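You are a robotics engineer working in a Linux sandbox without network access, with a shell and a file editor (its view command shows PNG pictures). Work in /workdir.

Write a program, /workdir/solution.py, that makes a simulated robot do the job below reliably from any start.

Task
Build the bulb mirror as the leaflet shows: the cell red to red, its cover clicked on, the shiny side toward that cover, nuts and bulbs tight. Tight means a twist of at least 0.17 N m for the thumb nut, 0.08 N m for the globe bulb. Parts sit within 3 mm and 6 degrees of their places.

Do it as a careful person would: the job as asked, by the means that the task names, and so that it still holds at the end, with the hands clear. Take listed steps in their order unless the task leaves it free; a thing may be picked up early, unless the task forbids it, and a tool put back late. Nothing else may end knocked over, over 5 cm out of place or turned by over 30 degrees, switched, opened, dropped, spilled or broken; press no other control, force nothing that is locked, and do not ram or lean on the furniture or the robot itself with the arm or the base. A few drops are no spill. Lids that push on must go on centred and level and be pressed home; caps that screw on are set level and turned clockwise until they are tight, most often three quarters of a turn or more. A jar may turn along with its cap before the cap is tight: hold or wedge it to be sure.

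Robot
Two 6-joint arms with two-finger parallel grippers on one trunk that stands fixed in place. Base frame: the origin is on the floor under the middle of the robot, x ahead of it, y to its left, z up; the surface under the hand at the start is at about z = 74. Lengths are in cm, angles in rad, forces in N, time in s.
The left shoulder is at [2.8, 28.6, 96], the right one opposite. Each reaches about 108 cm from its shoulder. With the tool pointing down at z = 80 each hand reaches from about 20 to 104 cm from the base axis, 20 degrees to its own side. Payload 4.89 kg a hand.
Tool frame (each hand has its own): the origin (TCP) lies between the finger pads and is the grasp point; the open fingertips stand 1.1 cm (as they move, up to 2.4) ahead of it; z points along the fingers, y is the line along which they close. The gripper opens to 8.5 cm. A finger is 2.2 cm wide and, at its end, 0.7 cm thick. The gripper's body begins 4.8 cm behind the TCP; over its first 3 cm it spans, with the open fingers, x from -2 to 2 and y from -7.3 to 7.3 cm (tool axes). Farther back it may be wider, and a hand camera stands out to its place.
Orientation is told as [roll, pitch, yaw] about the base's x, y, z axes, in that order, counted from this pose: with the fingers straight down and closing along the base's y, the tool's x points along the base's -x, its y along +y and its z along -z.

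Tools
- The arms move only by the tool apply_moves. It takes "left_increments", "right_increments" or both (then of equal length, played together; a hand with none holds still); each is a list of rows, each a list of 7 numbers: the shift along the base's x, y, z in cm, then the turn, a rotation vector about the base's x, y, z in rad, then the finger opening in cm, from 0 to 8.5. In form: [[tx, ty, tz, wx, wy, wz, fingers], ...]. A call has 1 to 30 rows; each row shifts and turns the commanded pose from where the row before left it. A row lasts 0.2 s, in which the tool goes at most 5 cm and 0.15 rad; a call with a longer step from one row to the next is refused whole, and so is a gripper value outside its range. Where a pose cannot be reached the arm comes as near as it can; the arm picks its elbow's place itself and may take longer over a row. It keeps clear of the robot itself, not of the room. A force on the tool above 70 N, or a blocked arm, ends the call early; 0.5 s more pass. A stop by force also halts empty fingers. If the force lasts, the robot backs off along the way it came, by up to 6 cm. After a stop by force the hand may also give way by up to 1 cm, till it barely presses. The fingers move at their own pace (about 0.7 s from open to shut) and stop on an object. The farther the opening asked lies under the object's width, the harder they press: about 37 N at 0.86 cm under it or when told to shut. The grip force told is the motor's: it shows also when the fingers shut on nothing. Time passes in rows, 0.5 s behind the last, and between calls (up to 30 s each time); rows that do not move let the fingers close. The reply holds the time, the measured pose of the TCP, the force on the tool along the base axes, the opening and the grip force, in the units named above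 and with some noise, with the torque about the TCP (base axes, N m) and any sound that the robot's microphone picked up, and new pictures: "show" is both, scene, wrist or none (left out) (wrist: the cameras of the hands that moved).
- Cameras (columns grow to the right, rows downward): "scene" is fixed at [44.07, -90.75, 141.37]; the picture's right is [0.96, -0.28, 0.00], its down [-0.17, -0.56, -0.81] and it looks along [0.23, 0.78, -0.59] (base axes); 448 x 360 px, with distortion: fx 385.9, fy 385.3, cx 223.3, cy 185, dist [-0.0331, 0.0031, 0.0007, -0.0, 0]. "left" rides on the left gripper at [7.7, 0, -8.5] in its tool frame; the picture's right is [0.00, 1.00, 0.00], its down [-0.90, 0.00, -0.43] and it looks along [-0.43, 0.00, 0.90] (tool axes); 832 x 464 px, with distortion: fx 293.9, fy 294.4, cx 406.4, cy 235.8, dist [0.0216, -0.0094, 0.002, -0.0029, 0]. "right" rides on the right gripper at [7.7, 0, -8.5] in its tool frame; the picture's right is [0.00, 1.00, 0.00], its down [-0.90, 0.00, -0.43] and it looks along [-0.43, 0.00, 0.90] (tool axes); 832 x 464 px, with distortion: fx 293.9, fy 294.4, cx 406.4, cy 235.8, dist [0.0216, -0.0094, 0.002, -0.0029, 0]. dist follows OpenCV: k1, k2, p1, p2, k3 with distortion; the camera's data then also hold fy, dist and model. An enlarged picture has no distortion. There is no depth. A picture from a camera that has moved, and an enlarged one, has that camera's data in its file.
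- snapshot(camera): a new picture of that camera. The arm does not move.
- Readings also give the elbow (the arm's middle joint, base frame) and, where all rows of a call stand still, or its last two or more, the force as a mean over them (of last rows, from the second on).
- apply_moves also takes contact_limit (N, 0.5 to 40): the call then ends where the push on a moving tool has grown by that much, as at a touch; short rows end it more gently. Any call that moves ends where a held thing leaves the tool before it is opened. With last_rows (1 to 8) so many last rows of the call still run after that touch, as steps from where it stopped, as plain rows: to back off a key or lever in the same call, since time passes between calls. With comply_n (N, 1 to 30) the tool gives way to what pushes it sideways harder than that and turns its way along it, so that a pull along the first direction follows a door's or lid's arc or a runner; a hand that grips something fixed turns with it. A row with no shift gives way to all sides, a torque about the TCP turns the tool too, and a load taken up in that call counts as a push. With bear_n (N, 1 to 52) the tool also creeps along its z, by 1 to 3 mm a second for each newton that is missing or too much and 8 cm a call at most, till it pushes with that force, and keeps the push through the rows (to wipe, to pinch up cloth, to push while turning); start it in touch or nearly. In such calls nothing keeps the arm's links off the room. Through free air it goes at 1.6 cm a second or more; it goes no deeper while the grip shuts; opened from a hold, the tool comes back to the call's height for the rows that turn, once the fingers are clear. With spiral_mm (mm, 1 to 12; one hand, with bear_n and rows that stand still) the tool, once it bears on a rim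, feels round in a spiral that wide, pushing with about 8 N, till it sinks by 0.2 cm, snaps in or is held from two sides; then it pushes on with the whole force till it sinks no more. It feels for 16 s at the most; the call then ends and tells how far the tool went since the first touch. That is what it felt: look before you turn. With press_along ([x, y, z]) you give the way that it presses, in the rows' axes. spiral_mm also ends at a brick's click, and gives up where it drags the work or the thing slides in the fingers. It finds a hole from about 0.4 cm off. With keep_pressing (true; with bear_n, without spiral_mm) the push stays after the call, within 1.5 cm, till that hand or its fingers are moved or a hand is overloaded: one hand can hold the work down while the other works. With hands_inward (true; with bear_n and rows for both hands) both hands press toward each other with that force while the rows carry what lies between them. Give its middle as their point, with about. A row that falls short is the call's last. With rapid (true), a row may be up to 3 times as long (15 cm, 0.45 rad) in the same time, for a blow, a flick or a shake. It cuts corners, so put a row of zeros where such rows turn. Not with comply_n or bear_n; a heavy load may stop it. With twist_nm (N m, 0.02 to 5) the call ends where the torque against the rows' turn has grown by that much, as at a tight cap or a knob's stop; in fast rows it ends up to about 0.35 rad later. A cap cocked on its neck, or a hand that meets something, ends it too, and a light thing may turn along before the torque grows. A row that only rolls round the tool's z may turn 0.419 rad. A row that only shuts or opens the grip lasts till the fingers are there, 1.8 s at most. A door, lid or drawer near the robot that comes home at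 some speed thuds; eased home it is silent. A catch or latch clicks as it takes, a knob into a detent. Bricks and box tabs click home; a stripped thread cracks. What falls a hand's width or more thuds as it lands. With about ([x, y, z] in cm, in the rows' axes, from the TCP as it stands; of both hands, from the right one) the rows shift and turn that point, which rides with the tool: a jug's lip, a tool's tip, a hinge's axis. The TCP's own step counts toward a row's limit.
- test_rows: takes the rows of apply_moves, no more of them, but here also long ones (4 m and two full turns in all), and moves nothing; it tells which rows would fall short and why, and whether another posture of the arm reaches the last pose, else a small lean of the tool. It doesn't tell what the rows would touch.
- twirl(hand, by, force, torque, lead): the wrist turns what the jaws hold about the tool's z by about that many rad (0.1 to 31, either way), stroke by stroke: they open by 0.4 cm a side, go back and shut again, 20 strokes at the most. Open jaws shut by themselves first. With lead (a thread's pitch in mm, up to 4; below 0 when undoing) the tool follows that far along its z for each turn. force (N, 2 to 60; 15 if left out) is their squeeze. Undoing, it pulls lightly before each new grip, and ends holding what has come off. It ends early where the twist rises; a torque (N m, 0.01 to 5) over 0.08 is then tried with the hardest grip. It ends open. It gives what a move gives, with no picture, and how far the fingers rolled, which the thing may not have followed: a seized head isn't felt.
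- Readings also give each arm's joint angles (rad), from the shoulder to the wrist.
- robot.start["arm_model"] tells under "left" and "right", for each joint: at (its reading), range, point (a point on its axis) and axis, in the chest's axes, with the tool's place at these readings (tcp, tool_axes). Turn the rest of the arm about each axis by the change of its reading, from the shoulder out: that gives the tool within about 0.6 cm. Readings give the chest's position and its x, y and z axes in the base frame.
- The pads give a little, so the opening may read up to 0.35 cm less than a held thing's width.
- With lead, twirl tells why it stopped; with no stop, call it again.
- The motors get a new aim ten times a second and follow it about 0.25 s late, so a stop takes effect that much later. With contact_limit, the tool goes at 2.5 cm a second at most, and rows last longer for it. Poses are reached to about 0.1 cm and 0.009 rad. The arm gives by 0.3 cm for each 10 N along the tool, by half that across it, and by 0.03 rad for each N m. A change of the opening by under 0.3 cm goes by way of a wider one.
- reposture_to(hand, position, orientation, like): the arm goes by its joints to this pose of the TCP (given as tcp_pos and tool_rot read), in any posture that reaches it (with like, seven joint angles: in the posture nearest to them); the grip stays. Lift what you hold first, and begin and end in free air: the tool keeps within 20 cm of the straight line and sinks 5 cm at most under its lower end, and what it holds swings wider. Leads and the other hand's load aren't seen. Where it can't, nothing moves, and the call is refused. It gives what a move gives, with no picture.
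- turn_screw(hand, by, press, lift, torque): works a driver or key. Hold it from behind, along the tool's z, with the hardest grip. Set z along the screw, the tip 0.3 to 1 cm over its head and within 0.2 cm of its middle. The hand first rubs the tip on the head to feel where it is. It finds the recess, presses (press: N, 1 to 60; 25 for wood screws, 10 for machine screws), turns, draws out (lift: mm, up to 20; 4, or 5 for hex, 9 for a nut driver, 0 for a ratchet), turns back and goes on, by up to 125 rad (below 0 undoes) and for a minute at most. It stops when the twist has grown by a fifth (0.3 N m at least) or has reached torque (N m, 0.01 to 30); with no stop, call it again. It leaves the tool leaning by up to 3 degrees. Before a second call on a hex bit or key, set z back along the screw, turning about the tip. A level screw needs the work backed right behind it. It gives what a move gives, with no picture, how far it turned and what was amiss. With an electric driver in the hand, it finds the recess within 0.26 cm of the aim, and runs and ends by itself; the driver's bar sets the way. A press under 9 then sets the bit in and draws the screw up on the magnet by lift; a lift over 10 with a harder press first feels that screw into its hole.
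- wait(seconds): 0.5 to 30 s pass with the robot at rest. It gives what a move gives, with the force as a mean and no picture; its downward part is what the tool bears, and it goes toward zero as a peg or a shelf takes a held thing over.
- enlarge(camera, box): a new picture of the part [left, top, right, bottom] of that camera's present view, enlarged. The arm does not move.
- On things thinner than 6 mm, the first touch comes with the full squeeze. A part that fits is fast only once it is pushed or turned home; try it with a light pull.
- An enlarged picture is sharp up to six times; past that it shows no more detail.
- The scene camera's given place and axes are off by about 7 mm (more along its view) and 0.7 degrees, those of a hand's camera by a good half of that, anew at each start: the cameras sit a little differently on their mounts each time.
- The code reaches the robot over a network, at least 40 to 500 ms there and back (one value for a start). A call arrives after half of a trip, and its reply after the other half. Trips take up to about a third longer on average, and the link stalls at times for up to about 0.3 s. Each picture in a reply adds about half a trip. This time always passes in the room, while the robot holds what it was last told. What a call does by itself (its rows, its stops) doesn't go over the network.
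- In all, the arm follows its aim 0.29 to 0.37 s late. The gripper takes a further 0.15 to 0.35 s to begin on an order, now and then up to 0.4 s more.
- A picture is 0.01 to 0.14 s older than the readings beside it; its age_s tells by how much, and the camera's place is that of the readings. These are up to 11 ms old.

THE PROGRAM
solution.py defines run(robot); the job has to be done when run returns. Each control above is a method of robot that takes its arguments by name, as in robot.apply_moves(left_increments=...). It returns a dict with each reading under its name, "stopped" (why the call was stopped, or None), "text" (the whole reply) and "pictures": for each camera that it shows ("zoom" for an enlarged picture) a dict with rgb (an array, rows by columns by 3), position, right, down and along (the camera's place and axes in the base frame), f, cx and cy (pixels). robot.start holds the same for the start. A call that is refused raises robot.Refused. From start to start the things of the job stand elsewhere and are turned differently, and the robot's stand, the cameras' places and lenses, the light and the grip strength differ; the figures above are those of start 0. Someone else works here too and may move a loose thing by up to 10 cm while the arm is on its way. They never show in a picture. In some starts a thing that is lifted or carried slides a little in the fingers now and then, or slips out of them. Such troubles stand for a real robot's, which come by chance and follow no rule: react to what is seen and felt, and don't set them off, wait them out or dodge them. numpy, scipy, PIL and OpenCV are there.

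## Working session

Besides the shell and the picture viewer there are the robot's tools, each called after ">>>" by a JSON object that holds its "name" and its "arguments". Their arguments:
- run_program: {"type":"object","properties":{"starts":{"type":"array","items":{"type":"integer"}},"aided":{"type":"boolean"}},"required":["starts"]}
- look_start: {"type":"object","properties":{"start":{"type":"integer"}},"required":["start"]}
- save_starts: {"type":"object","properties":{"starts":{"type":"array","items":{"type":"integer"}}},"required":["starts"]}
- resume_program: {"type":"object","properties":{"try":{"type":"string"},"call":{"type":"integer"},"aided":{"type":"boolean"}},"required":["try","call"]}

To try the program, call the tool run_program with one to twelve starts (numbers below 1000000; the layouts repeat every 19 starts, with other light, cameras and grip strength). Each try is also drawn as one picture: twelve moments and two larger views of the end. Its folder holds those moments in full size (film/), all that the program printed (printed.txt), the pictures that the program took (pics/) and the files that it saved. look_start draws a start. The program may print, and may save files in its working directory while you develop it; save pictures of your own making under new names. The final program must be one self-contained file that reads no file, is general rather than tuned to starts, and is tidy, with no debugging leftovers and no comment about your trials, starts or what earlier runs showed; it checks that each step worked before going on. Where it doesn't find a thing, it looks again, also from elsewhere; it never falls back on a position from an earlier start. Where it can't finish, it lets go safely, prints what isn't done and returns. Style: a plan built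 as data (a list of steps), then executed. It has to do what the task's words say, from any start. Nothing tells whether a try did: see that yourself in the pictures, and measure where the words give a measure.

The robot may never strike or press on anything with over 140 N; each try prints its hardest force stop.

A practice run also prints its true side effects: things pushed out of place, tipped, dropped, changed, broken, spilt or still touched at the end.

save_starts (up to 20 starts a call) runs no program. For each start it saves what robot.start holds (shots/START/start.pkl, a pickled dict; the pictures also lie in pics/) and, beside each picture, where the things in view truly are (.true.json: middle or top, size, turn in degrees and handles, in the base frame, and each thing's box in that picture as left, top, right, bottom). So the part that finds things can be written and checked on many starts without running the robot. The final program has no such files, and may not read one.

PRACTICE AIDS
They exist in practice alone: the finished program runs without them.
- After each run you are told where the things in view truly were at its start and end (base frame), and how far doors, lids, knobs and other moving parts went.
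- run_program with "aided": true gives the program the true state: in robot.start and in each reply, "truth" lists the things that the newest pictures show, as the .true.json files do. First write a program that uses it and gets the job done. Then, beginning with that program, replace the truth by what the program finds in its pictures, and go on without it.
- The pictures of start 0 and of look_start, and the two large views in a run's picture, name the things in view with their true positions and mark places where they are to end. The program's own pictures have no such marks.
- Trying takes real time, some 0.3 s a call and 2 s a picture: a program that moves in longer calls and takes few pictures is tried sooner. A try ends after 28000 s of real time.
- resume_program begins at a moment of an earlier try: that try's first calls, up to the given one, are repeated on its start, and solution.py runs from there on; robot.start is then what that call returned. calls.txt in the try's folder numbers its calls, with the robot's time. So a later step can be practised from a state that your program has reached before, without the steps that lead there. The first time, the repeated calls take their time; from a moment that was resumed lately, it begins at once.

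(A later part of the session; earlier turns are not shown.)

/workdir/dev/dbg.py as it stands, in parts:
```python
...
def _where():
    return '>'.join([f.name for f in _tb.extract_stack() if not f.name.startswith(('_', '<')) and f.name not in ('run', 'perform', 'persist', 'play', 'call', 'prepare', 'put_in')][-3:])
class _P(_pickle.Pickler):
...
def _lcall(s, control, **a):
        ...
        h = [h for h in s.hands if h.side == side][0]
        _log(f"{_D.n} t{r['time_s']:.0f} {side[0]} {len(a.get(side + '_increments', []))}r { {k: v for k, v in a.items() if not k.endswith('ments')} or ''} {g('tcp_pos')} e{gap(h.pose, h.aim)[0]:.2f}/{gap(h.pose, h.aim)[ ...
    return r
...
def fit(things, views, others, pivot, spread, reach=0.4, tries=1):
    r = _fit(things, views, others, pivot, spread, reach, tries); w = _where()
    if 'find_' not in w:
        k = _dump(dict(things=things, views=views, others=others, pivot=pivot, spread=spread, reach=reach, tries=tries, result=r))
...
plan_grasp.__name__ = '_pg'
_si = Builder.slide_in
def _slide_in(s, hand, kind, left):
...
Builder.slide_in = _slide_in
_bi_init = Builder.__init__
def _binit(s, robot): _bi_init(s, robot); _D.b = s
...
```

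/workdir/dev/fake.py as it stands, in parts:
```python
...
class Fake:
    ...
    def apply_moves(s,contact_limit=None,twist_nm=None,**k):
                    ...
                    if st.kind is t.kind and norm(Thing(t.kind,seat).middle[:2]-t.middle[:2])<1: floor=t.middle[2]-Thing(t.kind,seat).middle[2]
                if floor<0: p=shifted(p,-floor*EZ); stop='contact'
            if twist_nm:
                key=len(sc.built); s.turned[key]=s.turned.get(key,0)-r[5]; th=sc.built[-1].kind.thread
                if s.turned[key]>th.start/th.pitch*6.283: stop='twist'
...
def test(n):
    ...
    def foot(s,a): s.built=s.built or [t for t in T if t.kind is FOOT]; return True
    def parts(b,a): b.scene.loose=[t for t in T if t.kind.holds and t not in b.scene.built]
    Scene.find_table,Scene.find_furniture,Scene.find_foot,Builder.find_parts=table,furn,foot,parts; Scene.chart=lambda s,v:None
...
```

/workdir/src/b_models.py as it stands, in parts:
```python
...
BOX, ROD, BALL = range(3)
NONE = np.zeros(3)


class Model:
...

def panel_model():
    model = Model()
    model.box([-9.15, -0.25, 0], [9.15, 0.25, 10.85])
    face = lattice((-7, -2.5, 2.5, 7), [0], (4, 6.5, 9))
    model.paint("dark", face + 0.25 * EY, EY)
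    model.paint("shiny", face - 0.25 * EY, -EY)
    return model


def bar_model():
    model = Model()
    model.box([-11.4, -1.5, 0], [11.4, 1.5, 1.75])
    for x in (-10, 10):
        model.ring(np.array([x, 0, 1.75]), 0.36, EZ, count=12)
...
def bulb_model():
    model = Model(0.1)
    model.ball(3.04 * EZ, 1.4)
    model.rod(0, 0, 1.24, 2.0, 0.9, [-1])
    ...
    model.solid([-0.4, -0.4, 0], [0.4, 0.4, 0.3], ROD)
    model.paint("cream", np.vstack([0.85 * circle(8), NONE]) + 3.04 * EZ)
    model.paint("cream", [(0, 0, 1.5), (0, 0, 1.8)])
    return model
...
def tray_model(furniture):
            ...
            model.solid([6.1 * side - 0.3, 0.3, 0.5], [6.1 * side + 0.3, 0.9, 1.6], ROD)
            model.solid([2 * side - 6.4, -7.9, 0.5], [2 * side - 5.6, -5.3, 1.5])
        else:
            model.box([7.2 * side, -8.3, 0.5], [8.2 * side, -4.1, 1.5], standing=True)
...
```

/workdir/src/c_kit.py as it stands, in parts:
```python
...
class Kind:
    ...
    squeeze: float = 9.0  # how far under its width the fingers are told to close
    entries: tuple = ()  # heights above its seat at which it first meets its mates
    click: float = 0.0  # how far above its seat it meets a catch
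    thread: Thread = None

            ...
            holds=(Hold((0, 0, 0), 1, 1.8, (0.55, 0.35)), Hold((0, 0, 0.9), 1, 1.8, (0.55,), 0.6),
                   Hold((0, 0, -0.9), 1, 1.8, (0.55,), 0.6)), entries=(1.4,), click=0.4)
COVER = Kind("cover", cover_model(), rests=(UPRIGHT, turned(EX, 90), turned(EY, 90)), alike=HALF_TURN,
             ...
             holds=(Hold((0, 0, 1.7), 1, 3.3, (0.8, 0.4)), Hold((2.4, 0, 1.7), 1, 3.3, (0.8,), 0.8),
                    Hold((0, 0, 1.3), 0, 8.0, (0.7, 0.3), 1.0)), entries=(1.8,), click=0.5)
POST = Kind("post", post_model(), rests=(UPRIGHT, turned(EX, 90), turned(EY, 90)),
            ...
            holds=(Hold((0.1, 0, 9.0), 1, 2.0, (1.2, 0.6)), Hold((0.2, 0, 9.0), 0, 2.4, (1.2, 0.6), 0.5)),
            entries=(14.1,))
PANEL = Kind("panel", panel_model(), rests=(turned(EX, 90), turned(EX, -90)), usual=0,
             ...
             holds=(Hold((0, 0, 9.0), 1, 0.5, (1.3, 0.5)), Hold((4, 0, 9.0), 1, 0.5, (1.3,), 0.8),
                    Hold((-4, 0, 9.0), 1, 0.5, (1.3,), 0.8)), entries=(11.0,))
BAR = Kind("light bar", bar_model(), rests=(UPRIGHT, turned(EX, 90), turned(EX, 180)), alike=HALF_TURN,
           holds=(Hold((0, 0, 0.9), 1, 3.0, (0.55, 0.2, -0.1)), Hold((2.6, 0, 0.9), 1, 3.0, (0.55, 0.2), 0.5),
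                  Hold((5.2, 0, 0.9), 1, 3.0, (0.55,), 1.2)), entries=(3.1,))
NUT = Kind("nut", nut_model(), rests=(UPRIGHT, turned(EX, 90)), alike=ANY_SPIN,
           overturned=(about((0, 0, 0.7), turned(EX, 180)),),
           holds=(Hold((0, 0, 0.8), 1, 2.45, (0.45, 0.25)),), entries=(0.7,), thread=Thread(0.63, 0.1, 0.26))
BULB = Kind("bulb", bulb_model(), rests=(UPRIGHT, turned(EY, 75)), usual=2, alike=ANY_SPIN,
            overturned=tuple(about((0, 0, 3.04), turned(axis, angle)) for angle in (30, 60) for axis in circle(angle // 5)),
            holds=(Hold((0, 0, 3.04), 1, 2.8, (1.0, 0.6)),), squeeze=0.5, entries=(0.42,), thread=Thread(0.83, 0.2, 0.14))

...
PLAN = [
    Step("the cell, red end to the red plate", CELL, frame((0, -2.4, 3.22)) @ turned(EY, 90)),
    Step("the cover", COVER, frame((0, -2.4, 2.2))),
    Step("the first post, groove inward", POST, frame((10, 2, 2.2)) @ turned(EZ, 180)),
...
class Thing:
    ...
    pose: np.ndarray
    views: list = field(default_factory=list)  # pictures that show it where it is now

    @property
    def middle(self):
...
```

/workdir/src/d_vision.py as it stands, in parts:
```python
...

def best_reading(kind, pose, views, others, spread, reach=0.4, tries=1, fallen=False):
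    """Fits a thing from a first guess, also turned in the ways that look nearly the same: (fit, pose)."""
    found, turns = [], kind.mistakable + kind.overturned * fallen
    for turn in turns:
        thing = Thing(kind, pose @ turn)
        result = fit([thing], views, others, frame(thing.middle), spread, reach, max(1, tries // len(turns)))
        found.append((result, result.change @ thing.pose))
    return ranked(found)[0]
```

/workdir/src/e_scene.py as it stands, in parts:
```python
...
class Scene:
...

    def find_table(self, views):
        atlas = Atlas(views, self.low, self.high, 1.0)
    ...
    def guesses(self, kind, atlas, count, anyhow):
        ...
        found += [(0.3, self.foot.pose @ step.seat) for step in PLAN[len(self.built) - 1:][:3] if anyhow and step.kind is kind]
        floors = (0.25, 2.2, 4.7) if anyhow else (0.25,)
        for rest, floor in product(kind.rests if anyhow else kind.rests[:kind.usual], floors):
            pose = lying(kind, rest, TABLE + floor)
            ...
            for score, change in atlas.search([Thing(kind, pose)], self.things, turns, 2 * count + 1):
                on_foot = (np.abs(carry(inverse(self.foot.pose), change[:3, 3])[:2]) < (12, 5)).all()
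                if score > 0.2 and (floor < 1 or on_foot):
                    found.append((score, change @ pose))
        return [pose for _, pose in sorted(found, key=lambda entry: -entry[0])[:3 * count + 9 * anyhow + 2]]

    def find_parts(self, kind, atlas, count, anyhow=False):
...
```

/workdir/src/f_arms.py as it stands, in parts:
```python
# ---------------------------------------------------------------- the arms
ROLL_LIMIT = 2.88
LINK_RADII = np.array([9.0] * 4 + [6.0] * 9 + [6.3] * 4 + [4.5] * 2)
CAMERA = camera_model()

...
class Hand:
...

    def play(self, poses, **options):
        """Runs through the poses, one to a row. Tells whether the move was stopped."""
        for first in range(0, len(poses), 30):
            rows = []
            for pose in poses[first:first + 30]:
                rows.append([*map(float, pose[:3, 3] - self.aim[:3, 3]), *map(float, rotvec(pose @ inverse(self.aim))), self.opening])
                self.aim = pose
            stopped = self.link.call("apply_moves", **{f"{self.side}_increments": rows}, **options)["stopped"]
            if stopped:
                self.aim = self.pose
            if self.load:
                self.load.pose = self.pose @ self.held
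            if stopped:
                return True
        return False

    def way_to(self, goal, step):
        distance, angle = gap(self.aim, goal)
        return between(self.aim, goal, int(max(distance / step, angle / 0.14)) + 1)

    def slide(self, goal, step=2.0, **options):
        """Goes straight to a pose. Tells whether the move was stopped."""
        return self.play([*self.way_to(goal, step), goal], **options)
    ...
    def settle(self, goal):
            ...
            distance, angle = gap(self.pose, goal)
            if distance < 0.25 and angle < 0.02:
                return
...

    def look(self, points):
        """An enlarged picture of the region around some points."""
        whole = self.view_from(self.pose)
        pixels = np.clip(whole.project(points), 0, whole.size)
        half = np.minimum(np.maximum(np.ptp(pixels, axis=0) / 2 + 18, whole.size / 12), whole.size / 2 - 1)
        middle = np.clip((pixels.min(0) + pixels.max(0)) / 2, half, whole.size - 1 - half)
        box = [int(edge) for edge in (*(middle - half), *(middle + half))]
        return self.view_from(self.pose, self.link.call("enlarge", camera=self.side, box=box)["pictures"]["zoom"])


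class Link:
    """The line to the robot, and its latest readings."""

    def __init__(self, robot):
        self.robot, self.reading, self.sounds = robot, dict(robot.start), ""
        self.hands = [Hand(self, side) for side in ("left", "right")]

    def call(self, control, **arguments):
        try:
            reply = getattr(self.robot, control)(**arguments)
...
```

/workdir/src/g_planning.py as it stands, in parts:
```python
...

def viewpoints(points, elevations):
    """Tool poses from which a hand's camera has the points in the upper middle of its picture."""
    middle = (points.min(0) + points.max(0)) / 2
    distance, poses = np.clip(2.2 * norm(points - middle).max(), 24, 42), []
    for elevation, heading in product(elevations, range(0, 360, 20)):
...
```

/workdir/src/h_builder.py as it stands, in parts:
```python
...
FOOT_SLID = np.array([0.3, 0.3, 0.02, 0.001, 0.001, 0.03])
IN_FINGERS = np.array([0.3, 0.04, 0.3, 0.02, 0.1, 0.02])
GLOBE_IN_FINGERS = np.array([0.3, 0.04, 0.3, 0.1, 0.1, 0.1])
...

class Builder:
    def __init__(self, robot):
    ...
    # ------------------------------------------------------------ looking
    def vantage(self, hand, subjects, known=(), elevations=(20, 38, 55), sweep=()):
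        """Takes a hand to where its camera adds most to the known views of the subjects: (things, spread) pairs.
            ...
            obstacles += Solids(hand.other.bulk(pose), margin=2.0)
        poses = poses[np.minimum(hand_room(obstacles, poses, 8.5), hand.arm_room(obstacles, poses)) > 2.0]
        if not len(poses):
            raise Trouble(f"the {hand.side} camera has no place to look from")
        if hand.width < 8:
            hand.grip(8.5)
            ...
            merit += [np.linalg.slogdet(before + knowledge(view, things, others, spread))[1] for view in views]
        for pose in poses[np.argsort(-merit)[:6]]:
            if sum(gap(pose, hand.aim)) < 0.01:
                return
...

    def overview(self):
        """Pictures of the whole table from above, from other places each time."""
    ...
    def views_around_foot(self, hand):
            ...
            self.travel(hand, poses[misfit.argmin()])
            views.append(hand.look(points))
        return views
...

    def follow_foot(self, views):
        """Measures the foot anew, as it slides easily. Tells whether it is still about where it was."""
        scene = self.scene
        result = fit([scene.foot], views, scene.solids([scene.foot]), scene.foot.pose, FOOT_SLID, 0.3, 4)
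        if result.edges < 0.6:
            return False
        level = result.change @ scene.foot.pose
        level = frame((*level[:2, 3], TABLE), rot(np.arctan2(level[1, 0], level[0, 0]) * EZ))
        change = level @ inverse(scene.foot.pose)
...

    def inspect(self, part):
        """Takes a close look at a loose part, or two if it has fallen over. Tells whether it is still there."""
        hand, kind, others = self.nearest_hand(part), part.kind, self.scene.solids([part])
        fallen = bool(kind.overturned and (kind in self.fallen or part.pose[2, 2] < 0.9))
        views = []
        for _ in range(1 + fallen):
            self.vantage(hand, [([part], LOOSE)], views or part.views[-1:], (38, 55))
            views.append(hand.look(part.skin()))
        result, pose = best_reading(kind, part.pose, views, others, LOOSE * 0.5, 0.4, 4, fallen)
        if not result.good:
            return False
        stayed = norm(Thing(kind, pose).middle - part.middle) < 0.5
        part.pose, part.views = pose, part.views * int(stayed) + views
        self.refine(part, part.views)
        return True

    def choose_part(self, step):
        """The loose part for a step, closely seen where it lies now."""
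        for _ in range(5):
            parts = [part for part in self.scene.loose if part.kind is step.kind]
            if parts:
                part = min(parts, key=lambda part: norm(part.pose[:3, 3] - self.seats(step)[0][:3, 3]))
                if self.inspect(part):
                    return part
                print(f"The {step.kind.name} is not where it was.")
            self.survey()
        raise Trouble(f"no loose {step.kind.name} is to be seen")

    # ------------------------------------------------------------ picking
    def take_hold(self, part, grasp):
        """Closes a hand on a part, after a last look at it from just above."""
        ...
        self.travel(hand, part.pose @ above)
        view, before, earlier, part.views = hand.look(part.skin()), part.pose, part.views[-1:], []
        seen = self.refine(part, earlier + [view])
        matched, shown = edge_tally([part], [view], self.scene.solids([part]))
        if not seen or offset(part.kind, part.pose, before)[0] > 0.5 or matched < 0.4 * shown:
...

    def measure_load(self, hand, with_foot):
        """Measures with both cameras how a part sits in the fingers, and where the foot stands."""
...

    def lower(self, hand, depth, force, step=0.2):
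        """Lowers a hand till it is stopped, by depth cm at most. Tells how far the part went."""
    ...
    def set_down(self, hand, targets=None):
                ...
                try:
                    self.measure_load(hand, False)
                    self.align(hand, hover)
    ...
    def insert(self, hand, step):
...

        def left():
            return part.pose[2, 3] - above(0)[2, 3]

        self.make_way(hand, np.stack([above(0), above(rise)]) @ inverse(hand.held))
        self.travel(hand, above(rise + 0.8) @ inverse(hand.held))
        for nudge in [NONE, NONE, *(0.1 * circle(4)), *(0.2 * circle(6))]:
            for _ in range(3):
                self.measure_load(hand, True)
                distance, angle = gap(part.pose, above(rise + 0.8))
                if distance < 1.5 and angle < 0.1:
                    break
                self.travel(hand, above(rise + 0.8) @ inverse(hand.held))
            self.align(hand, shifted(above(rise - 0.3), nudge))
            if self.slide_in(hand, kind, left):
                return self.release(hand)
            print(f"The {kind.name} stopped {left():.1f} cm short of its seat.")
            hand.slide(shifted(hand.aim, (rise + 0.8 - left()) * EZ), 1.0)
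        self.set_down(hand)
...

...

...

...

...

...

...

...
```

```bash
cd /workdir/dev; cp -r ../src ../tmp/src_012; cat > e1.py <<'E'
from ed import *
# ---- models
cut('b_models.py','def panel_model','def bar_model','''def panel_model():
    model = Model()
    model.box([-9.15, -0.25, 0], [9.15, 0.25, 10.85], 0.02)
    mirror = [[-8.88, -0.25, 0.26], [8.88, -0.25, 0.26], [8.88, -0.25, 10.6], [-8.88, -0.25, 10.6]]
    for k in range(4):
        model.line(mirror[k - 1], mirror[k], -EY)
    face = lattice((-7, -2.5, 2.5, 7), [0], (4, 6.5, 9))
    model.paint("dark", face + 0.25 * EY, EY)
    model.paint("shiny", face - 0.25 * EY, -EY)
    return model


''')
sub('b_models.py','''    model.ball(3.04 * EZ, 1.4)''','''    model.ball(GLOBE, 1.4)''')
sub('b_models.py','''NONE]) + 3.04 * EZ)
    model.paint("cream", [(0, 0, 1.5), (0, 0, 1.8)])''','''NONE]) + GLOBE)
    model.paint("milky", 0.55 * circle(6) + 1.4 * EZ)''')
sub('b_models.py','''NONE = np.zeros(3)
''','''NONE = np.zeros(3)
GLOBE = 3.04 * EZ  # the middle of a bulb's globe
''')
sub('b_models.py','''            model.solid([2 * side - 6.4, -7.9, 0.5], [2 * side - 5.6, -5.3, 1.5])
''','''            for y in (-7.8, -5.6):
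                model.solid([2.05 * side - 6.15, y, 0.5], [2.05 * side - 5.85, y + 0.2, 1.1])
''')
# ---- kit
sub('c_kit.py','''    entries: tuple = ()  # heights above its seat at which it first meets its mates
    click: float = 0.0  # how far above its seat it meets a catch
''','''    entry: float = 0.0  # the height above its seat at which it first meets its mate
    clicks: bool = False  # whether a catch holds it there
''')
sub('c_kit.py','entries=(1.4,), click=0.4','entry=1.4, clicks=True')
sub('c_kit.py','entries=(1.8,), click=0.5','entry=1.7, clicks=True')
sub('c_kit.py','entries=(14.1,)','entry=14.1'); sub('c_kit.py','entries=(11.0,)','entry=11.0'); sub('c_kit.py','entries=(3.1,)','entry=3.1')
sub('c_kit.py','entries=(0.7,), thread=Thread(0.63, 0.1, 0.26)','entry=0.7, thread=Thread(0.63, 0.1, 0.28)')
sub('c_kit.py','''            overturned=tuple(about((0, 0, 3.04), turned(axis, angle)) for angle in (30, 60) for axis in circle(angle // 5)),
            holds=(Hold((0, 0, 3.04), 1, 2.8, (1.0, 0.6)),), squeeze=0.5, entries=(0.42,), thread=Thread(0.83, 0.2, 0.14))''',
'''            holds=(Hold(tuple(GLOBE), 1, 2.8, (1.0, 0.6)),), squeeze=0.5, entry=0.42, thread=Thread(0.83, 0.25, 0.13))''')
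sub('c_kit.py','frame((0, -2.4, 3.22))','frame((0, -2.4, 3.27))'); sub('c_kit.py','frame((0, -2.4, 2.2))','frame((0, -2.4, 2.24))')
# ---- vision
sub('d_vision.py','''    "pink":''','''    "milky": ((0.07, 0.18), (-0.02, 0.12), (-0.2, 2.0)),
    "pink":''')
cut('d_vision.py','def best_reading',None,'''def best_reading(kind, pose, views, others, spread, reach=0.4, tries=1, fallen=False):
    """Fits a thing from a first guess, also turned in the ways that look nearly the same: (fit, pose)."""
    found, guesses = [], [pose @ turn for turn in kind.mistakable + kind.overturned * fallen]
    if fallen and kind is BULB:
        turns = [UPRIGHT] + [turn @ kind.rests[1] for turn in ANY_SPIN]
        guesses += [frame(carry(pose, GLOBE)) @ turn @ frame(-GLOBE) for turn in turns]
    for guess in guesses:
        thing = Thing(kind, guess)
        result = fit([thing], views, others, frame(thing.middle), spread, reach, max(1, tries // len(guesses)))
        found.append((result, result.change @ guess))
    return ranked(found)[0]
''')
# ---- scene
sub('e_scene.py','''        floors = (0.25, 2.2, 4.7) if anyhow else (0.25,)
''','''        floors = (0.25, 2.2, 4.7) if anyhow else (0.25,)
''')
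sub('e_scene.py','''                on_foot = (np.abs(carry(inverse(self.foot.pose), change[:3, 3])[:2]) < (12, 5)).all()
                if score > 0.2 and (floor < 1 or on_foot):
                    found.append((score, change @ pose))
''','''                on_foot = (np.abs(carry(inverse(self.foot.pose), change[:3, 3])[:2]) < (12, 5)).all()
                on_tray = any(np.abs(carry(inverse(tray.pose), change[:3, 3])[:2]).max() < 12 for tray in trays)
                if score > 0.2 and (floor < 1 or on_foot):
                    found.append((score, shifted(change @ pose, (0.5 * on_tray - 0.25) * (floor < 1) * EZ)))
''')
sub('e_scene.py','''    def find_table(self''','''    def around(self, step):
        """Points on what is built, near the seat of a step."""
        part = Thing(step.kind, self.foot.pose @ step.seat)
        points = np.vstack([thing.skin() for thing in self.built])
        return points[norm(points - part.middle) < norm(part.skin() - part.middle).max() + 7]

    def find_table(self''')
# ---- arms
sub('f_arms.py','''ROLL_LIMIT = 2.88
''','''ROLL_LIMIT = 2.88
SHARP = 0.035  # the size of a pixel, on the thing looked at, that will do for measuring
''')
cut('f_arms.py','    def play(self','    def way_to','''    def play(self, poses, **options):
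        """Runs through the poses, one to a row. Tells whether the move was stopped.

        The arm strays a little on a long way and jitters at each stop, so the aim is drawn toward where it arrives."""
        start, stopped = self.aim, False
        for first in range(0, len(poses), 30):
            rows = []
            for pose in poses[first:first + 30]:
                rows.append([*map(float, pose[:3, 3] - self.aim[:3, 3]), *map(float, rotvec(pose @ inverse(self.aim))), self.opening])
                self.aim = pose
            stopped = bool(self.link.call("apply_moves", **{f"{self.side}_increments": rows}, **options)["stopped"])
            if stopped:
                self.aim = self.pose
                break
        stray = self.pose[:3, 3] - self.aim[:3, 3]
        if norm(stray) < 1:
            self.aim = shifted(self.aim, min(1, 0.45 + gap(start, self.aim)[0] / 12) * stray)
        if self.load:
            self.load.pose = self.pose @ self.held
        return stopped

''')
sub('f_arms.py','if distance < 0.25 and angle < 0.02:','if distance < 0.9 and angle < 0.025:')
cut('f_arms.py','    def look(self','class Link','''    def look(self, points):
        """Enlarged pictures that, side by side, show what is to be seen of some points."""
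        whole, views = self.view_from(self.pose), []
        seen = whole.sees(points)
        points = points[seen] if seen.any() else points
        pixels = np.clip(whole.project(points), 0, whole.size)
        zoom = np.clip(np.median(norm(points - whole.eye)) / whole.focal[0] / SHARP, 1, 6)
        low, span = pixels.min(0) - 16, np.ptp(pixels, axis=0) + 32
        counts = np.clip(np.ceil(span * zoom / whole.size - 0.4), 1, (2, 3))
        half = np.clip(span / counts / 2 + 2, whole.size / 12, whole.size / 2 - 1)
        for tile, filled in zip(*np.unique((pixels - low) * counts // span, axis=0, return_counts=True)):
            if filled > 0.06 * len(points):
                middle = np.clip(low + (tile + 0.5) * span / counts, half, whole.size - 1 - half)
                box = [int(edge) for edge in (*(middle - half), *(middle + half))]
                views.append(self.view_from(self.pose, self.link.call("enlarge", camera=self.side, box=box)["pictures"]["zoom"]))
        return views


''')
sub('g_planning.py','''def viewpoints(points, elevations):''','''def viewpoints(points, elevations, stretch=1.0):''')
sub('g_planning.py','distance, poses = np.clip(2.2','distance, poses = stretch * np.clip(2.2')
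# ---- builder
H='h_builder.py'
cut(H,'IN_FINGERS =','class Builder','''IN_FINGERS = np.array([0.3, 0.04, 0.3, 0.004, 0.1, 0.004])
GLOBE_IN_FINGERS = np.array([0.3, 0.04, 0.3, 0.1, 0.1, 0.1])
SEATED = np.array([0.04, 0.04, 0.3, 0.01, 0.01, 0.02])
ON_THREAD = np.array([0.1, 0.1, 0.4, 0.05, 0.05, 0.05])
# Where to feel for the way in, in the foot's frame, after each look.
NUDGES = [np.vstack([NONE, radius * circle(4) @ rot(turn * EZ)]) for radius, turn in ((0.13, np.pi / 4), (0.16, 0), (0.26, np.pi / 4), (0.3, 0))]


''')
cut(H,'    def vantage(self','    def overview','''    def vantage(self, hand, points, subjects, known=(), elevations=(20, 38, 55), sweep=()):
        """Takes a hand's camera to where it has the points in view and adds most to the known views of the subjects.

        These are (things, spread) pairs. It keeps clear of the other hand at the poses of its sweep; with none, that
        hand can be sent off."""
        if hand.width < 8:
            hand.grip(8.5)
        robot, obstacles = hand.other.bulk(), self.scene.obstacles()
        for pose in sweep:
            obstacles += Solids(hand.other.bulk(pose), margin=2.0)
        for stretch, spare in ((1.0, ()), (1.35, (8, 65)), (0.75, (8, 65))):
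            poses = np.vstack([viewpoints(points, elevations + spare, stretch), hand.aim[None]])
            poses = poses[np.minimum(hand_room(obstacles, poses, 8.5), hand.arm_room(obstacles, poses)) > 2.0]
            poses = np.array([pose for pose in poses if hand.view_from(pose, robot=robot).frames(hand.view_from(pose, robot=robot).project(points)).mean() > 0.6])
            if not len(poses):
                continue
            views, rolls = [hand.view_from(pose, robot=robot) for pose in poses], hand.arm.roll(np.vstack([poses, hand.aim[None]]))
            merit = -0.02 * norm(poses[:, :3, 3] - hand.aim[:3, 3]) - 0.3 * np.abs(rolls[:-1] - rolls[-1])
            for things, spread in subjects:
                others = self.scene.solids(things)
                before = np.eye(6) + sum(knowledge(view, things, others, spread) for view in known)
                merit += [np.linalg.slogdet(before + knowledge(view, things, others, spread))[1] for view in views]
            for pose in poses[np.argsort(-merit)[:6]]:
                if sum(gap(pose, hand.aim)) < 0.01:
                    return
                if not len(sweep) or self.way(hand, pose) is not None:
                    return self.travel(hand, pose)
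        raise Trouble(f"the {hand.side} camera has no place to look from")

''')
sub(H,'''            poses = np.array([pose for pose in poses if hand.view_from(pose, robot=robot).frames(hand.view_from(pose, robot=robot).project(points)).mean() > 0.6])
            if not len(poses):
                continue
            views, rolls = [hand.view_from(pose, robot=robot) for pose in poses], hand.arm.roll(np.vstack([poses, hand.aim[None]]))
            merit = -0.02 * norm(poses[:, :3, 3] - hand.aim[:3, 3]) - 0.3 * np.abs(rolls[:-1] - rolls[-1])
''','''            views, rolls = [hand.view_from(pose, robot=robot) for pose in poses], hand.arm.roll(np.vstack([poses, hand.aim[None]]))
            framed = np.array([view.frames(view.project(points)).mean() > 0.6 for view in views], bool)
            merit = -0.02 * norm(poses[:, :3, 3] - hand.aim[:3, 3]) - 0.3 * np.abs(rolls[:-1] - rolls[-1])
''')
sub(H,'''            for pose in poses[np.argsort(-merit)[:6]]:
                if sum(gap''','''            for pose in poses[framed][np.argsort(-merit[framed])[:6]]:
                if sum(gap''')
sub(H,'''            poses = poses[np.minimum(hand_room(obstacles, poses, 8.5), hand.arm_room(obstacles, poses)) > 2.0]
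            views, rolls''','''            poses = poses[np.minimum(hand_room(obstacles, poses, 8.5), hand.arm_room(obstacles, poses)) > 2.0]
            if not len(poses):
                continue
            views, rolls''')
sub(H,'views.append(hand.look(points))','views += hand.look(points)')
cut(H,'    def follow_foot','        level = result.change','''    def follow_foot(self, views):
        """Measures the foot anew by all that is built on it, as it slides easily. Tells whether it is about where it was."""
        scene = self.scene
        result = fit(scene.built, views, scene.solids(scene.built), scene.foot.pose, FOOT_SLID, 0.3, 4)
        if result.edges < 0.6:
            return False
''')
cut(H,'    def inspect(self','    # ------------------------------------------------------------ picking','''    def inspect(self, part):
        """Takes a close look at a loose part, or two if it has fallen over. Tells whether it is still there."""
        hand, kind, others = self.nearest_hand(part), part.kind, self.scene.solids([part])
        fallen, views = bool(kind in (COVER, NUT, BULB) and (kind in self.fallen or part.pose[2, 2] < 0.9)), []
        for _ in range(1 + fallen):
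            self.vantage(hand, part.skin(), [([part], LOOSE)], views or part.views[-1:], (38, 55))
            views += hand.look(part.skin())
        result, pose = best_reading(kind, part.pose, views, others, LOOSE * 0.5, 0.4, 4, fallen)
        if not result.good:
            return False
        stayed = norm(Thing(kind, pose).middle - part.middle) < 0.5
        part.pose = pose
        self.refine(part, part.views * int(stayed) + views)
        part.views = views
        return True

    def choose_part(self, step):
        """The loose part for a step, closely seen where it lies now."""
        seat = self.seats(step)[0][:3, 3]
        for _ in range(5):
            parts = [part for part in self.scene.loose if part.kind is step.kind]
            if parts:
                part = min(parts, key=lambda part: (part.awkward, norm(part.pose[:3, 3] - seat)))
                if self.inspect(part):
                    return part
                print(f"The {step.kind.name} is not where it was.")
            self.survey()
        raise Trouble(f"no loose {step.kind.name} is to be seen")

''')
sub('c_kit.py','''    views: list = field(default_factory=list)  # pictures that show it where it is now
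''','''    views: list = field(default_factory=list)  # pictures that show it where it is now
    awkward: int = 0  # how often the fingers found no way to it
''')
sub(H,'''        view, before, earlier, part.views = hand.look(part.skin()), part.pose, part.views[-1:], []
        seen = self.refine(part, earlier + [view])
        matched, shown = edge_tally([part], [view], self.scene.solids([part]))''','''        views, before, earlier, part.views = hand.look(part.skin()), part.pose, part.views, []
        seen = self.refine(part, earlier + views)
        matched, shown = edge_tally([part], views, self.scene.solids([part]))''')
sub(H,'''                return False
        raise Trouble(f"the fingers cannot get at''','''                return False
        part.awkward += 1
        raise Trouble(f"the fingers cannot get at''')
cut(H,'    def measure_load','    def lower(self','''    def measure_load(self, hand, step=None):
        """Measures with both cameras how a part sits in the fingers, and where its seat is."""
        part, watcher, scene = hand.load, hand.other, self.scene
        spread = GLOBE_IN_FINGERS if part.kind is BULB else IN_FINGERS
        subjects = [([part], LOOSE)] + [(scene.built, FOOT_SLID)] * bool(step)
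        points = np.vstack([part.skin(), scene.around(step)]) if step else part.skin()
        views = hand.look(part.skin())
        for attempt in range(3):
            self.vantage(watcher, points, subjects, views, sweep=[hand.aim, shifted(hand.aim, -8 * EZ)])
            views += watcher.look(part.skin())
            hand.rest(1)
            self.check_load(hand)
            pivot = frame(carry(part.pose, hand.hold.point), hand.pose[:3, :3])
            result = fit([part], views, scene.solids([part]), pivot, spread * (1 + attempt), 0.4, 6)
            if result.edges > 0.6:
                part.pose = result.change @ part.pose
                hand.held = inverse(hand.pose) @ part.pose
                if step:
                    self.check_foot(watcher.look(scene.around(step)) + hand.look(scene.around(step)))
                return
        raise Trouble(f"it is not clear how the {part.kind.name} sits in the fingers")

    def align(self, hand, target):
        """Brings a held part as exactly to a pose as the arm allows: turned once, then only shifted."""
        for attempt in range(3):
            turn = target[:3, :3] @ hand.load.pose[:3, :3].T
            turn = turn if attempt == 0 and norm(rotvec(turn)) > 0.006 else np.eye(3)
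            place = target[:3, 3] - turn @ hand.pose[:3, :3] @ hand.held[:3, 3]
            if attempt and norm(place[:2] - hand.aim[:2, 3]) < 0.05 and abs(place[2] - hand.aim[2, 3]) < 0.15:
                return
            hand.slide(frame(place, turn @ hand.aim[:3, :3]), 1.0)
            self.check_load(hand)

''')
sub(H,'self.measure_load(hand, False)','self.measure_load(hand)')
cut(H,'        def left():','    def push_down','''        self.make_way(hand, np.stack([above(0), above(rise)]) @ inverse(hand.held))
        self.travel(hand, above(rise + 0.8) @ inverse(hand.held))
        for nudges in NUDGES:
            for _ in range(3):
                self.measure_load(hand, step)
                distance, angle = gap(part.pose, above(rise + 0.8))
                if distance < 1.5 and angle < 0.1:
                    break
                self.travel(hand, above(rise + 0.8) @ inverse(hand.held))
            self.link.sounds = ""
            self.align(hand, above(rise + 0.4))
            if self.feel_in(hand, above(0), nudges @ self.scene.foot.pose[:3, :3].T) and self.press_home(hand, above(0)):
                return self.release(hand)
            short = part.pose[2, 3] - above(0)[2, 3]
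            print(f"The {kind.name} stopped {short:.1f} cm short of its seat.")
            hand.slide(shifted(hand.aim, (rise + 0.8 - short) * EZ), 0.8)
            self.check_load(hand)
        self.set_down(hand)
        raise Trouble(f"the {kind.name} does not go in")

    def feel_in(self, hand, seat, nudges):
        """Lowers a part to its mate and taps about there, till it sinks in. Tells whether it did."""
        part = hand.load
        mouth, depth = shifted(seat, part.kind.entry * EZ), min(0.6, part.kind.entry)
        free = part.pose[2, 3] - mouth[2, 3] - 0.8
        if free > 1 and self.lower(hand, free, 5, 0.5) < free - 0.5:
            return False
        for nudge in nudges:
            self.align(hand, shifted(mouth, nudge + 0.4 * EZ))
            self.lower(hand, 0.4 + depth, 5, 0.15)
            if part.pose[2, 3] < mouth[2, 3] - 0.55 * depth:
                return True
            hand.slide(shifted(hand.aim, 0.35 * EZ), 0.4)
        return False

    def press_home(self, hand, seat):
        """Lowers a part the rest of its way, and past its catch. Tells whether it got there."""
        part = hand.load
        for force in (5, 8, 12, 12):
            left = part.pose[2, 3] - seat[2, 3]
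            if left < 1.2 or self.lower(hand, left - 0.6, force, 0.5) > left - 0.9:
                self.lower(hand, part.pose[2, 3] - seat[2, 3] + 0.5, force, 0.12)
            left = part.pose[2, 3] - seat[2, 3]
            if part.kind.clicks:
                if left < 0.3 and (self.link.sounds or force > 10 and left < 0.15):
                    return True
            elif left < 0.2 or left < 0.35 and force > 5:
                return True
            sideways = hand.read("force") * [1, 1, 0]
            hand.slide(shifted(hand.aim, 0.2 * EZ + 0.1 * unit(sideways) * (norm(sideways) > 2)), 0.2)
        return False

''')
cut(H,'    def push_down','    # ------------------------------------------------------------ screwing','''    def push_down(self, step, part):
        """Takes hold of a part that is nearly in its seat, straightens it and presses it down."""
        seat = min(self.seats(step), key=lambda seat: gap(part.pose, seat)[1])
        grasp = plan_grasp(self.scene, self.hands, part, [seat], 0.5)
        if not grasp:
            raise Trouble(f"the fingers cannot get at the {part.kind.name}")
        self.take_hold(part, grasp)
        hand, height = grasp.hand, max(0, part.pose[2, 3] - seat[2, 3])
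        hand.slide(shifted(seat, height * EZ) @ grasp.tool, 0.2)
        self.lower(hand, height + 0.6, 5 if step.kind.thread else 12, 0.1)
        self.release(hand)
        return hand

    def misfit(self, step, part):
        """How far a part is from its seat, or from anywhere along its thread: in cm and rad."""
        seat, thread = self.scene.foot.pose @ step.seat, step.kind.thread
        height = np.clip(part.pose[2, 3] - seat[2, 3], 0, thread.start) if thread else 0
        return offset(step.kind, part.pose, shifted(seat, height * EZ))

    def measure_seated(self, hand, step, part):
        """Measures a part at its seat with both cameras. Tells whether it is to be seen there."""
        scene, views = self.scene, []
        points, spread = np.vstack([part.skin(), scene.around(step)]), ON_THREAD if step.kind.thread else SEATED
        seat = min(self.seats(step), key=lambda seat: gap(part.pose, seat)[1])
        on_foot = inverse(scene.foot.pose) @ frame((*seat[:2, 3], part.pose[2, 3]), seat[:3, :3])
        for watcher in (hand, hand.other, hand.other):
            part.pose = scene.foot.pose @ on_foot
            if views:
                self.vantage(watcher, points, [([part], spread), (scene.built, FOOT_SLID)], views, sweep=[watcher.other.aim])
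            views += watcher.look(points)
            if watcher is not hand and self.follow_foot(views):
                part.pose = scene.foot.pose @ on_foot
                result = fit([part], views, scene.solids([part]), frame(part.middle), spread, 0.3, 5)
                if result.good:
                    part.pose, part.views = result.change @ part.pose, views
                    return True
        return False

    def put_in(self, step):
        """Brings a part to its seat, or onto its thread, and sees that it is there. Returns the hand and the part."""
        kind, slack = step.kind, 1.7 if step.kind.thread else 1
        for _ in range(5):
            hand = self.holder
            part = hand.load if hand else self.choose_part(step)
            distance, angle = self.misfit(step, part)
            if not hand and distance < 1.0 and angle < 0.35:
                hand = self.push_down(step, part)
            elif hand or self.fetch(step, part):
                hand = self.holder
                self.insert(hand, step)
            else:
                continue
            if self.measure_seated(hand, step, part):
                distance, angle = self.misfit(step, part)
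                if distance < 0.2 * slack and angle < 0.08 * slack:
                    return hand, part
                print(f"The {kind.name} is {distance:.2f} cm and {np.degrees(angle):.0f} degrees off its seat.")
        raise Trouble(f"the {kind.name} does not stay in its seat")

''')
cut(H,'    def regrip(self','    # ------------------------------------------------------------ the whole job','''    def regrip(self, hand, step, part, squeeze):
        """Opens the fingers, rolls back, looks where the foot is now, and closes them on the part again."""
        scene, width = self.scene, step.kind.holds[0].width
        hand.grip(width + 0.8)
        self.roll(hand, -ROLL_LIMIT - hand.arm.roll(hand.aim[None])[0], 0.41)
        self.check_foot(hand.look(scene.around(step)))
        part.pose = frame((*carry(scene.foot.pose, step.seat[:3, 3])[:2], part.pose[2, 3]))
        goal = self.screw_poses(hand, part, [-ROLL_LIMIT])[0]
        if hand.slide(goal, 0.5, contact_limit=5) and gap(hand.pose, goal)[0] > 0.3:
            raise Trouble(f"the fingers met something beside the {step.kind.name}")
        if gap(hand.aim, goal)[0] > 0.05:
            hand.slide(goal)
        hand.grip(max(0, width - squeeze))
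        if abs(hand.width - width) > 0.6:
            raise Trouble(f"the fingers did not close on the {step.kind.name} as they should")

    def screw(self, hand, step, part):
        """Turns a part down its thread and tightens it, then sees that it is in its seat."""
        width, obstacles = step.kind.holds[0].width, self.scene.obstacles()
        rolls = np.linspace(-ROLL_LIMIT, ROLL_LIMIT, 12)
        hand = max((hand, hand.other), key=lambda hand: min(1, hand.arm_room(obstacles, self.screw_poses(hand, part, rolls)).min()))
        spin = self.screw_poses(hand, part, rolls)
        self.make_way(hand, np.vstack([spin, shifted(spin, 5 * EZ)]))
        hand.opening = width + 0.8
        self.travel(hand, shifted(spin[0], 4 * EZ))
        try:
            self.run_down(hand, step, part)
            self.tighten(hand, step, part)
        finally:
            if hand.pose[2, 3] < spin[0, 2, 3] + 2:
                hand.grip(width + 0.8)
                hand.slide(backed_off(hand.aim, [5.0])[0], 1.0)
        if not self.measure_seated(hand, step, part):
            raise Trouble(f"the {step.kind.name} is not to be seen in its seat")
        distance, _ = offset(step.kind, part.pose, self.scene.foot.pose @ step.seat)
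        if distance > 0.25:
            raise Trouble(f"the {step.kind.name} is {distance:.2f} cm off its seat")

    def run_down(self, hand, step, part):
        """Turns a part stroke by stroke, with a light grip, till its twist begins to rise."""
        thread, seat = step.kind.thread, TABLE + step.seat[2, 3]
        for _ in range(int(thread.start / thread.pitch) + 5):
            self.regrip(hand, step, part, 0.3)
            near = part.pose[2, 3] < seat + thread.pitch + 0.1
            angle, stopped = self.roll(hand, 2 * ROLL_LIMIT, 0.2 if near else 0.41, thread.pitch, twist_nm=0.055)
            part.pose[2, 3] = max(seat, part.pose[2, 3] - angle * thread.pitch / (2 * np.pi))
            if stopped and (part.pose[2, 3] < seat + thread.pitch + 0.15 or angle < 1):
                return

    def tighten(self, hand, step, part):
        """Turns slowly, with a firm grip, till the twist is reached; and once more, with a new grip, to be sure of it."""
        for _ in range(5):
            self.regrip(hand, step, part, step.kind.squeeze)
            angle, stopped = self.roll(hand, 4.0, 0.06, twist_nm=step.kind.thread.torque)
            if stopped and angle < 0.5:
                return
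        raise Trouble(f"the {step.kind.name} does not get tight")

''')
cut(H,'    def screw_poses','    def roll(self','''    def screw_poses(self, hand, part, rolls):
        """The tool's poses, from straight above, on a part that stands on its thread."""
        hold = part.kind.holds[0]
        point = part.pose[:3, 3] + (hold.point[2] + tip_reach(hold.width) - hold.depths[0]) * EZ
        return hand.arm.rolled(np.stack([frame(point, DOWN)] * len(rolls)), np.array(rolls))

''')
cut(H,'    def perform(self','    def withdraw','''    def mount(self, step):
        hand, part = self.put_in(step)
        if step.kind.thread:
            self.screw(hand, step, part)
        part.pose, part.views = self.scene.foot.pose @ step.seat, []
        self.scene.loose.remove(part)
        self.scene.built.append(part)
        self.missing[step.kind] -= 1

    def perform(self, step):
        self.persist(step.name, lambda: self.mount(step))

''')
sub('/workdir/dev/fake.py',"th=sc.built[-1].kind.thread","th=PLAN[key-1].kind.thread")
sub('/workdir/dev/fake.py',"if floor<0: p=shifted(p,-floor*EZ); stop='contact'","if floor<0: p=shifted(p,-floor*EZ); stop='contact'; s.b.link.sounds='x'")
sub('/workdir/dev/fake.py',"s.t+=.2\n","s.t+=.2\n")
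sub('/workdir/dev/fake.py',"if t.kind.holds and t not in b.scene.built]","if t.kind.holds and t not in b.scene.built]")
cut('/workdir/dev/dbg.py','_si = Builder.slide_in','_bi_init','''_fi = Builder.feel_in
def _feel_in(s, hand, seat, nudges):
    _log(f'  IN {hand.load.kind.name}', _err(hand.load)); r = _fi(s, hand, seat, nudges); _log(f'  IN -> {r} rel', carry(inverse(s.scene.foot.pose), hand.load.pose[:3, 3]) - carry(inverse(s.scene.foot.pose), seat[:3, 3])); return r
Builder.feel_in = _feel_in
_lo = Builder.lower
def _lower(s, hand, *a):
    r = _lo(s, hand, *a); _log('    part rel', carry(inverse(s.scene.foot.pose), hand.load.pose[:3, 3])); return r
Builder.lower = _lower
''')
sub('/workdir/dev/dbg.py',"'prepare', 'put_in')","'prepare', 'put_in', 'mount', 'slide', 'rest', 'lower')")
sub('/workdir/dev/dbg.py',"{str(r['stopped'] or '')[:110]} {r.get('heard') or ''}","{'STOP' + str(r['stopped'])[14:17] + str(r['stopped']).split(':')[-1][:24] if r['stopped'] else ''} {r.get('heard') or ''}")
sub('/workdir/dev/dbg.py',"    if 'find_' not in w:","    if 'find_' not in w and not (w.endswith('best_reading>fit') and r.score < 1.15 and things[0].kind in (POST, BULB)):")
E
python e1.py; export OMP_NUM_THREADS=1 OPENBLAS_NUM_THREADS=1; time python fake.py 1 2>&1 | tail -40
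```

```text
===== 1 15
  grasp cell right cost 0.58 hold0 open 3.3 lean 0.01/0.00 5.5s t=90 calls 49 pics 28 cpu 9
  grasp cover right cost 0.41 hold0 open 4.8 lean 0.01/0.00 3.7s t=145 calls 77 pics 37 cpu 16
At the cover: the cover is not in the fingers any more.
  grasp cover left cost 0.63 hold0 open 4.8 lean 0.00/0.00 3.1s t=205 calls 106 pics 48 cpu 23
  grasp post left cost 0.71 hold0 open 3.5 lean 0.00/0.00 2.5s t=257 calls 137 pics 60 cpu 28
  grasp post left cost 0.50 hold0 open 3.5 lean 0.00/0.00 0.7s t=317 calls 169 pics 71 cpu 32
  grasp panel left cost 0.26 hold0 open 2.0 lean 0.01/0.00 0.7s t=367 calls 199 pics 83 cpu 35
  grasp light bar left cost 0.30 hold0 open 4.5 lean 0.06/0.00 2.9s t=427 calls 234 pics 97 cpu 42
  grasp nut right cost 0.52 hold0 open 4.0 lean 0.06/0.00 3.8s t=482 calls 267 pics 110 cpu 49
  !! room right -0.29 [56.82 -4.37 91.71] ['tighten', 'regrip', 'grip', 'rest']
  grasp nut right cost 0.18 hold0 open 4.0 lean 0.10/0.00 3.5s t=651 calls 350 pics 128 cpu 59
  !! room right -0.29 [74.82  4.33 91.71] ['tighten', 'regrip', 'grip', 'rest']
  grasp bulb right cost 0.53 hold0 open 4.3 lean 0.02/0.00 5.2s t=813 calls 432 pics 149 cpu 69
  grasp bulb right cost 0.37 hold0 open 4.3 lean 0.03/0.00 22.1s t=921 calls 491 pics 164 cpu 97
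  grasp bulb right cost 0.34 hold0 open 4.3 lean 0.27/0.00 8.7s t=1034 calls 551 pics 179 cpu 111
end t=1147 calls 612 pics 195 cpu 116
real	1m57.465s
user	1m44.170s
sys	0m11.715s
```

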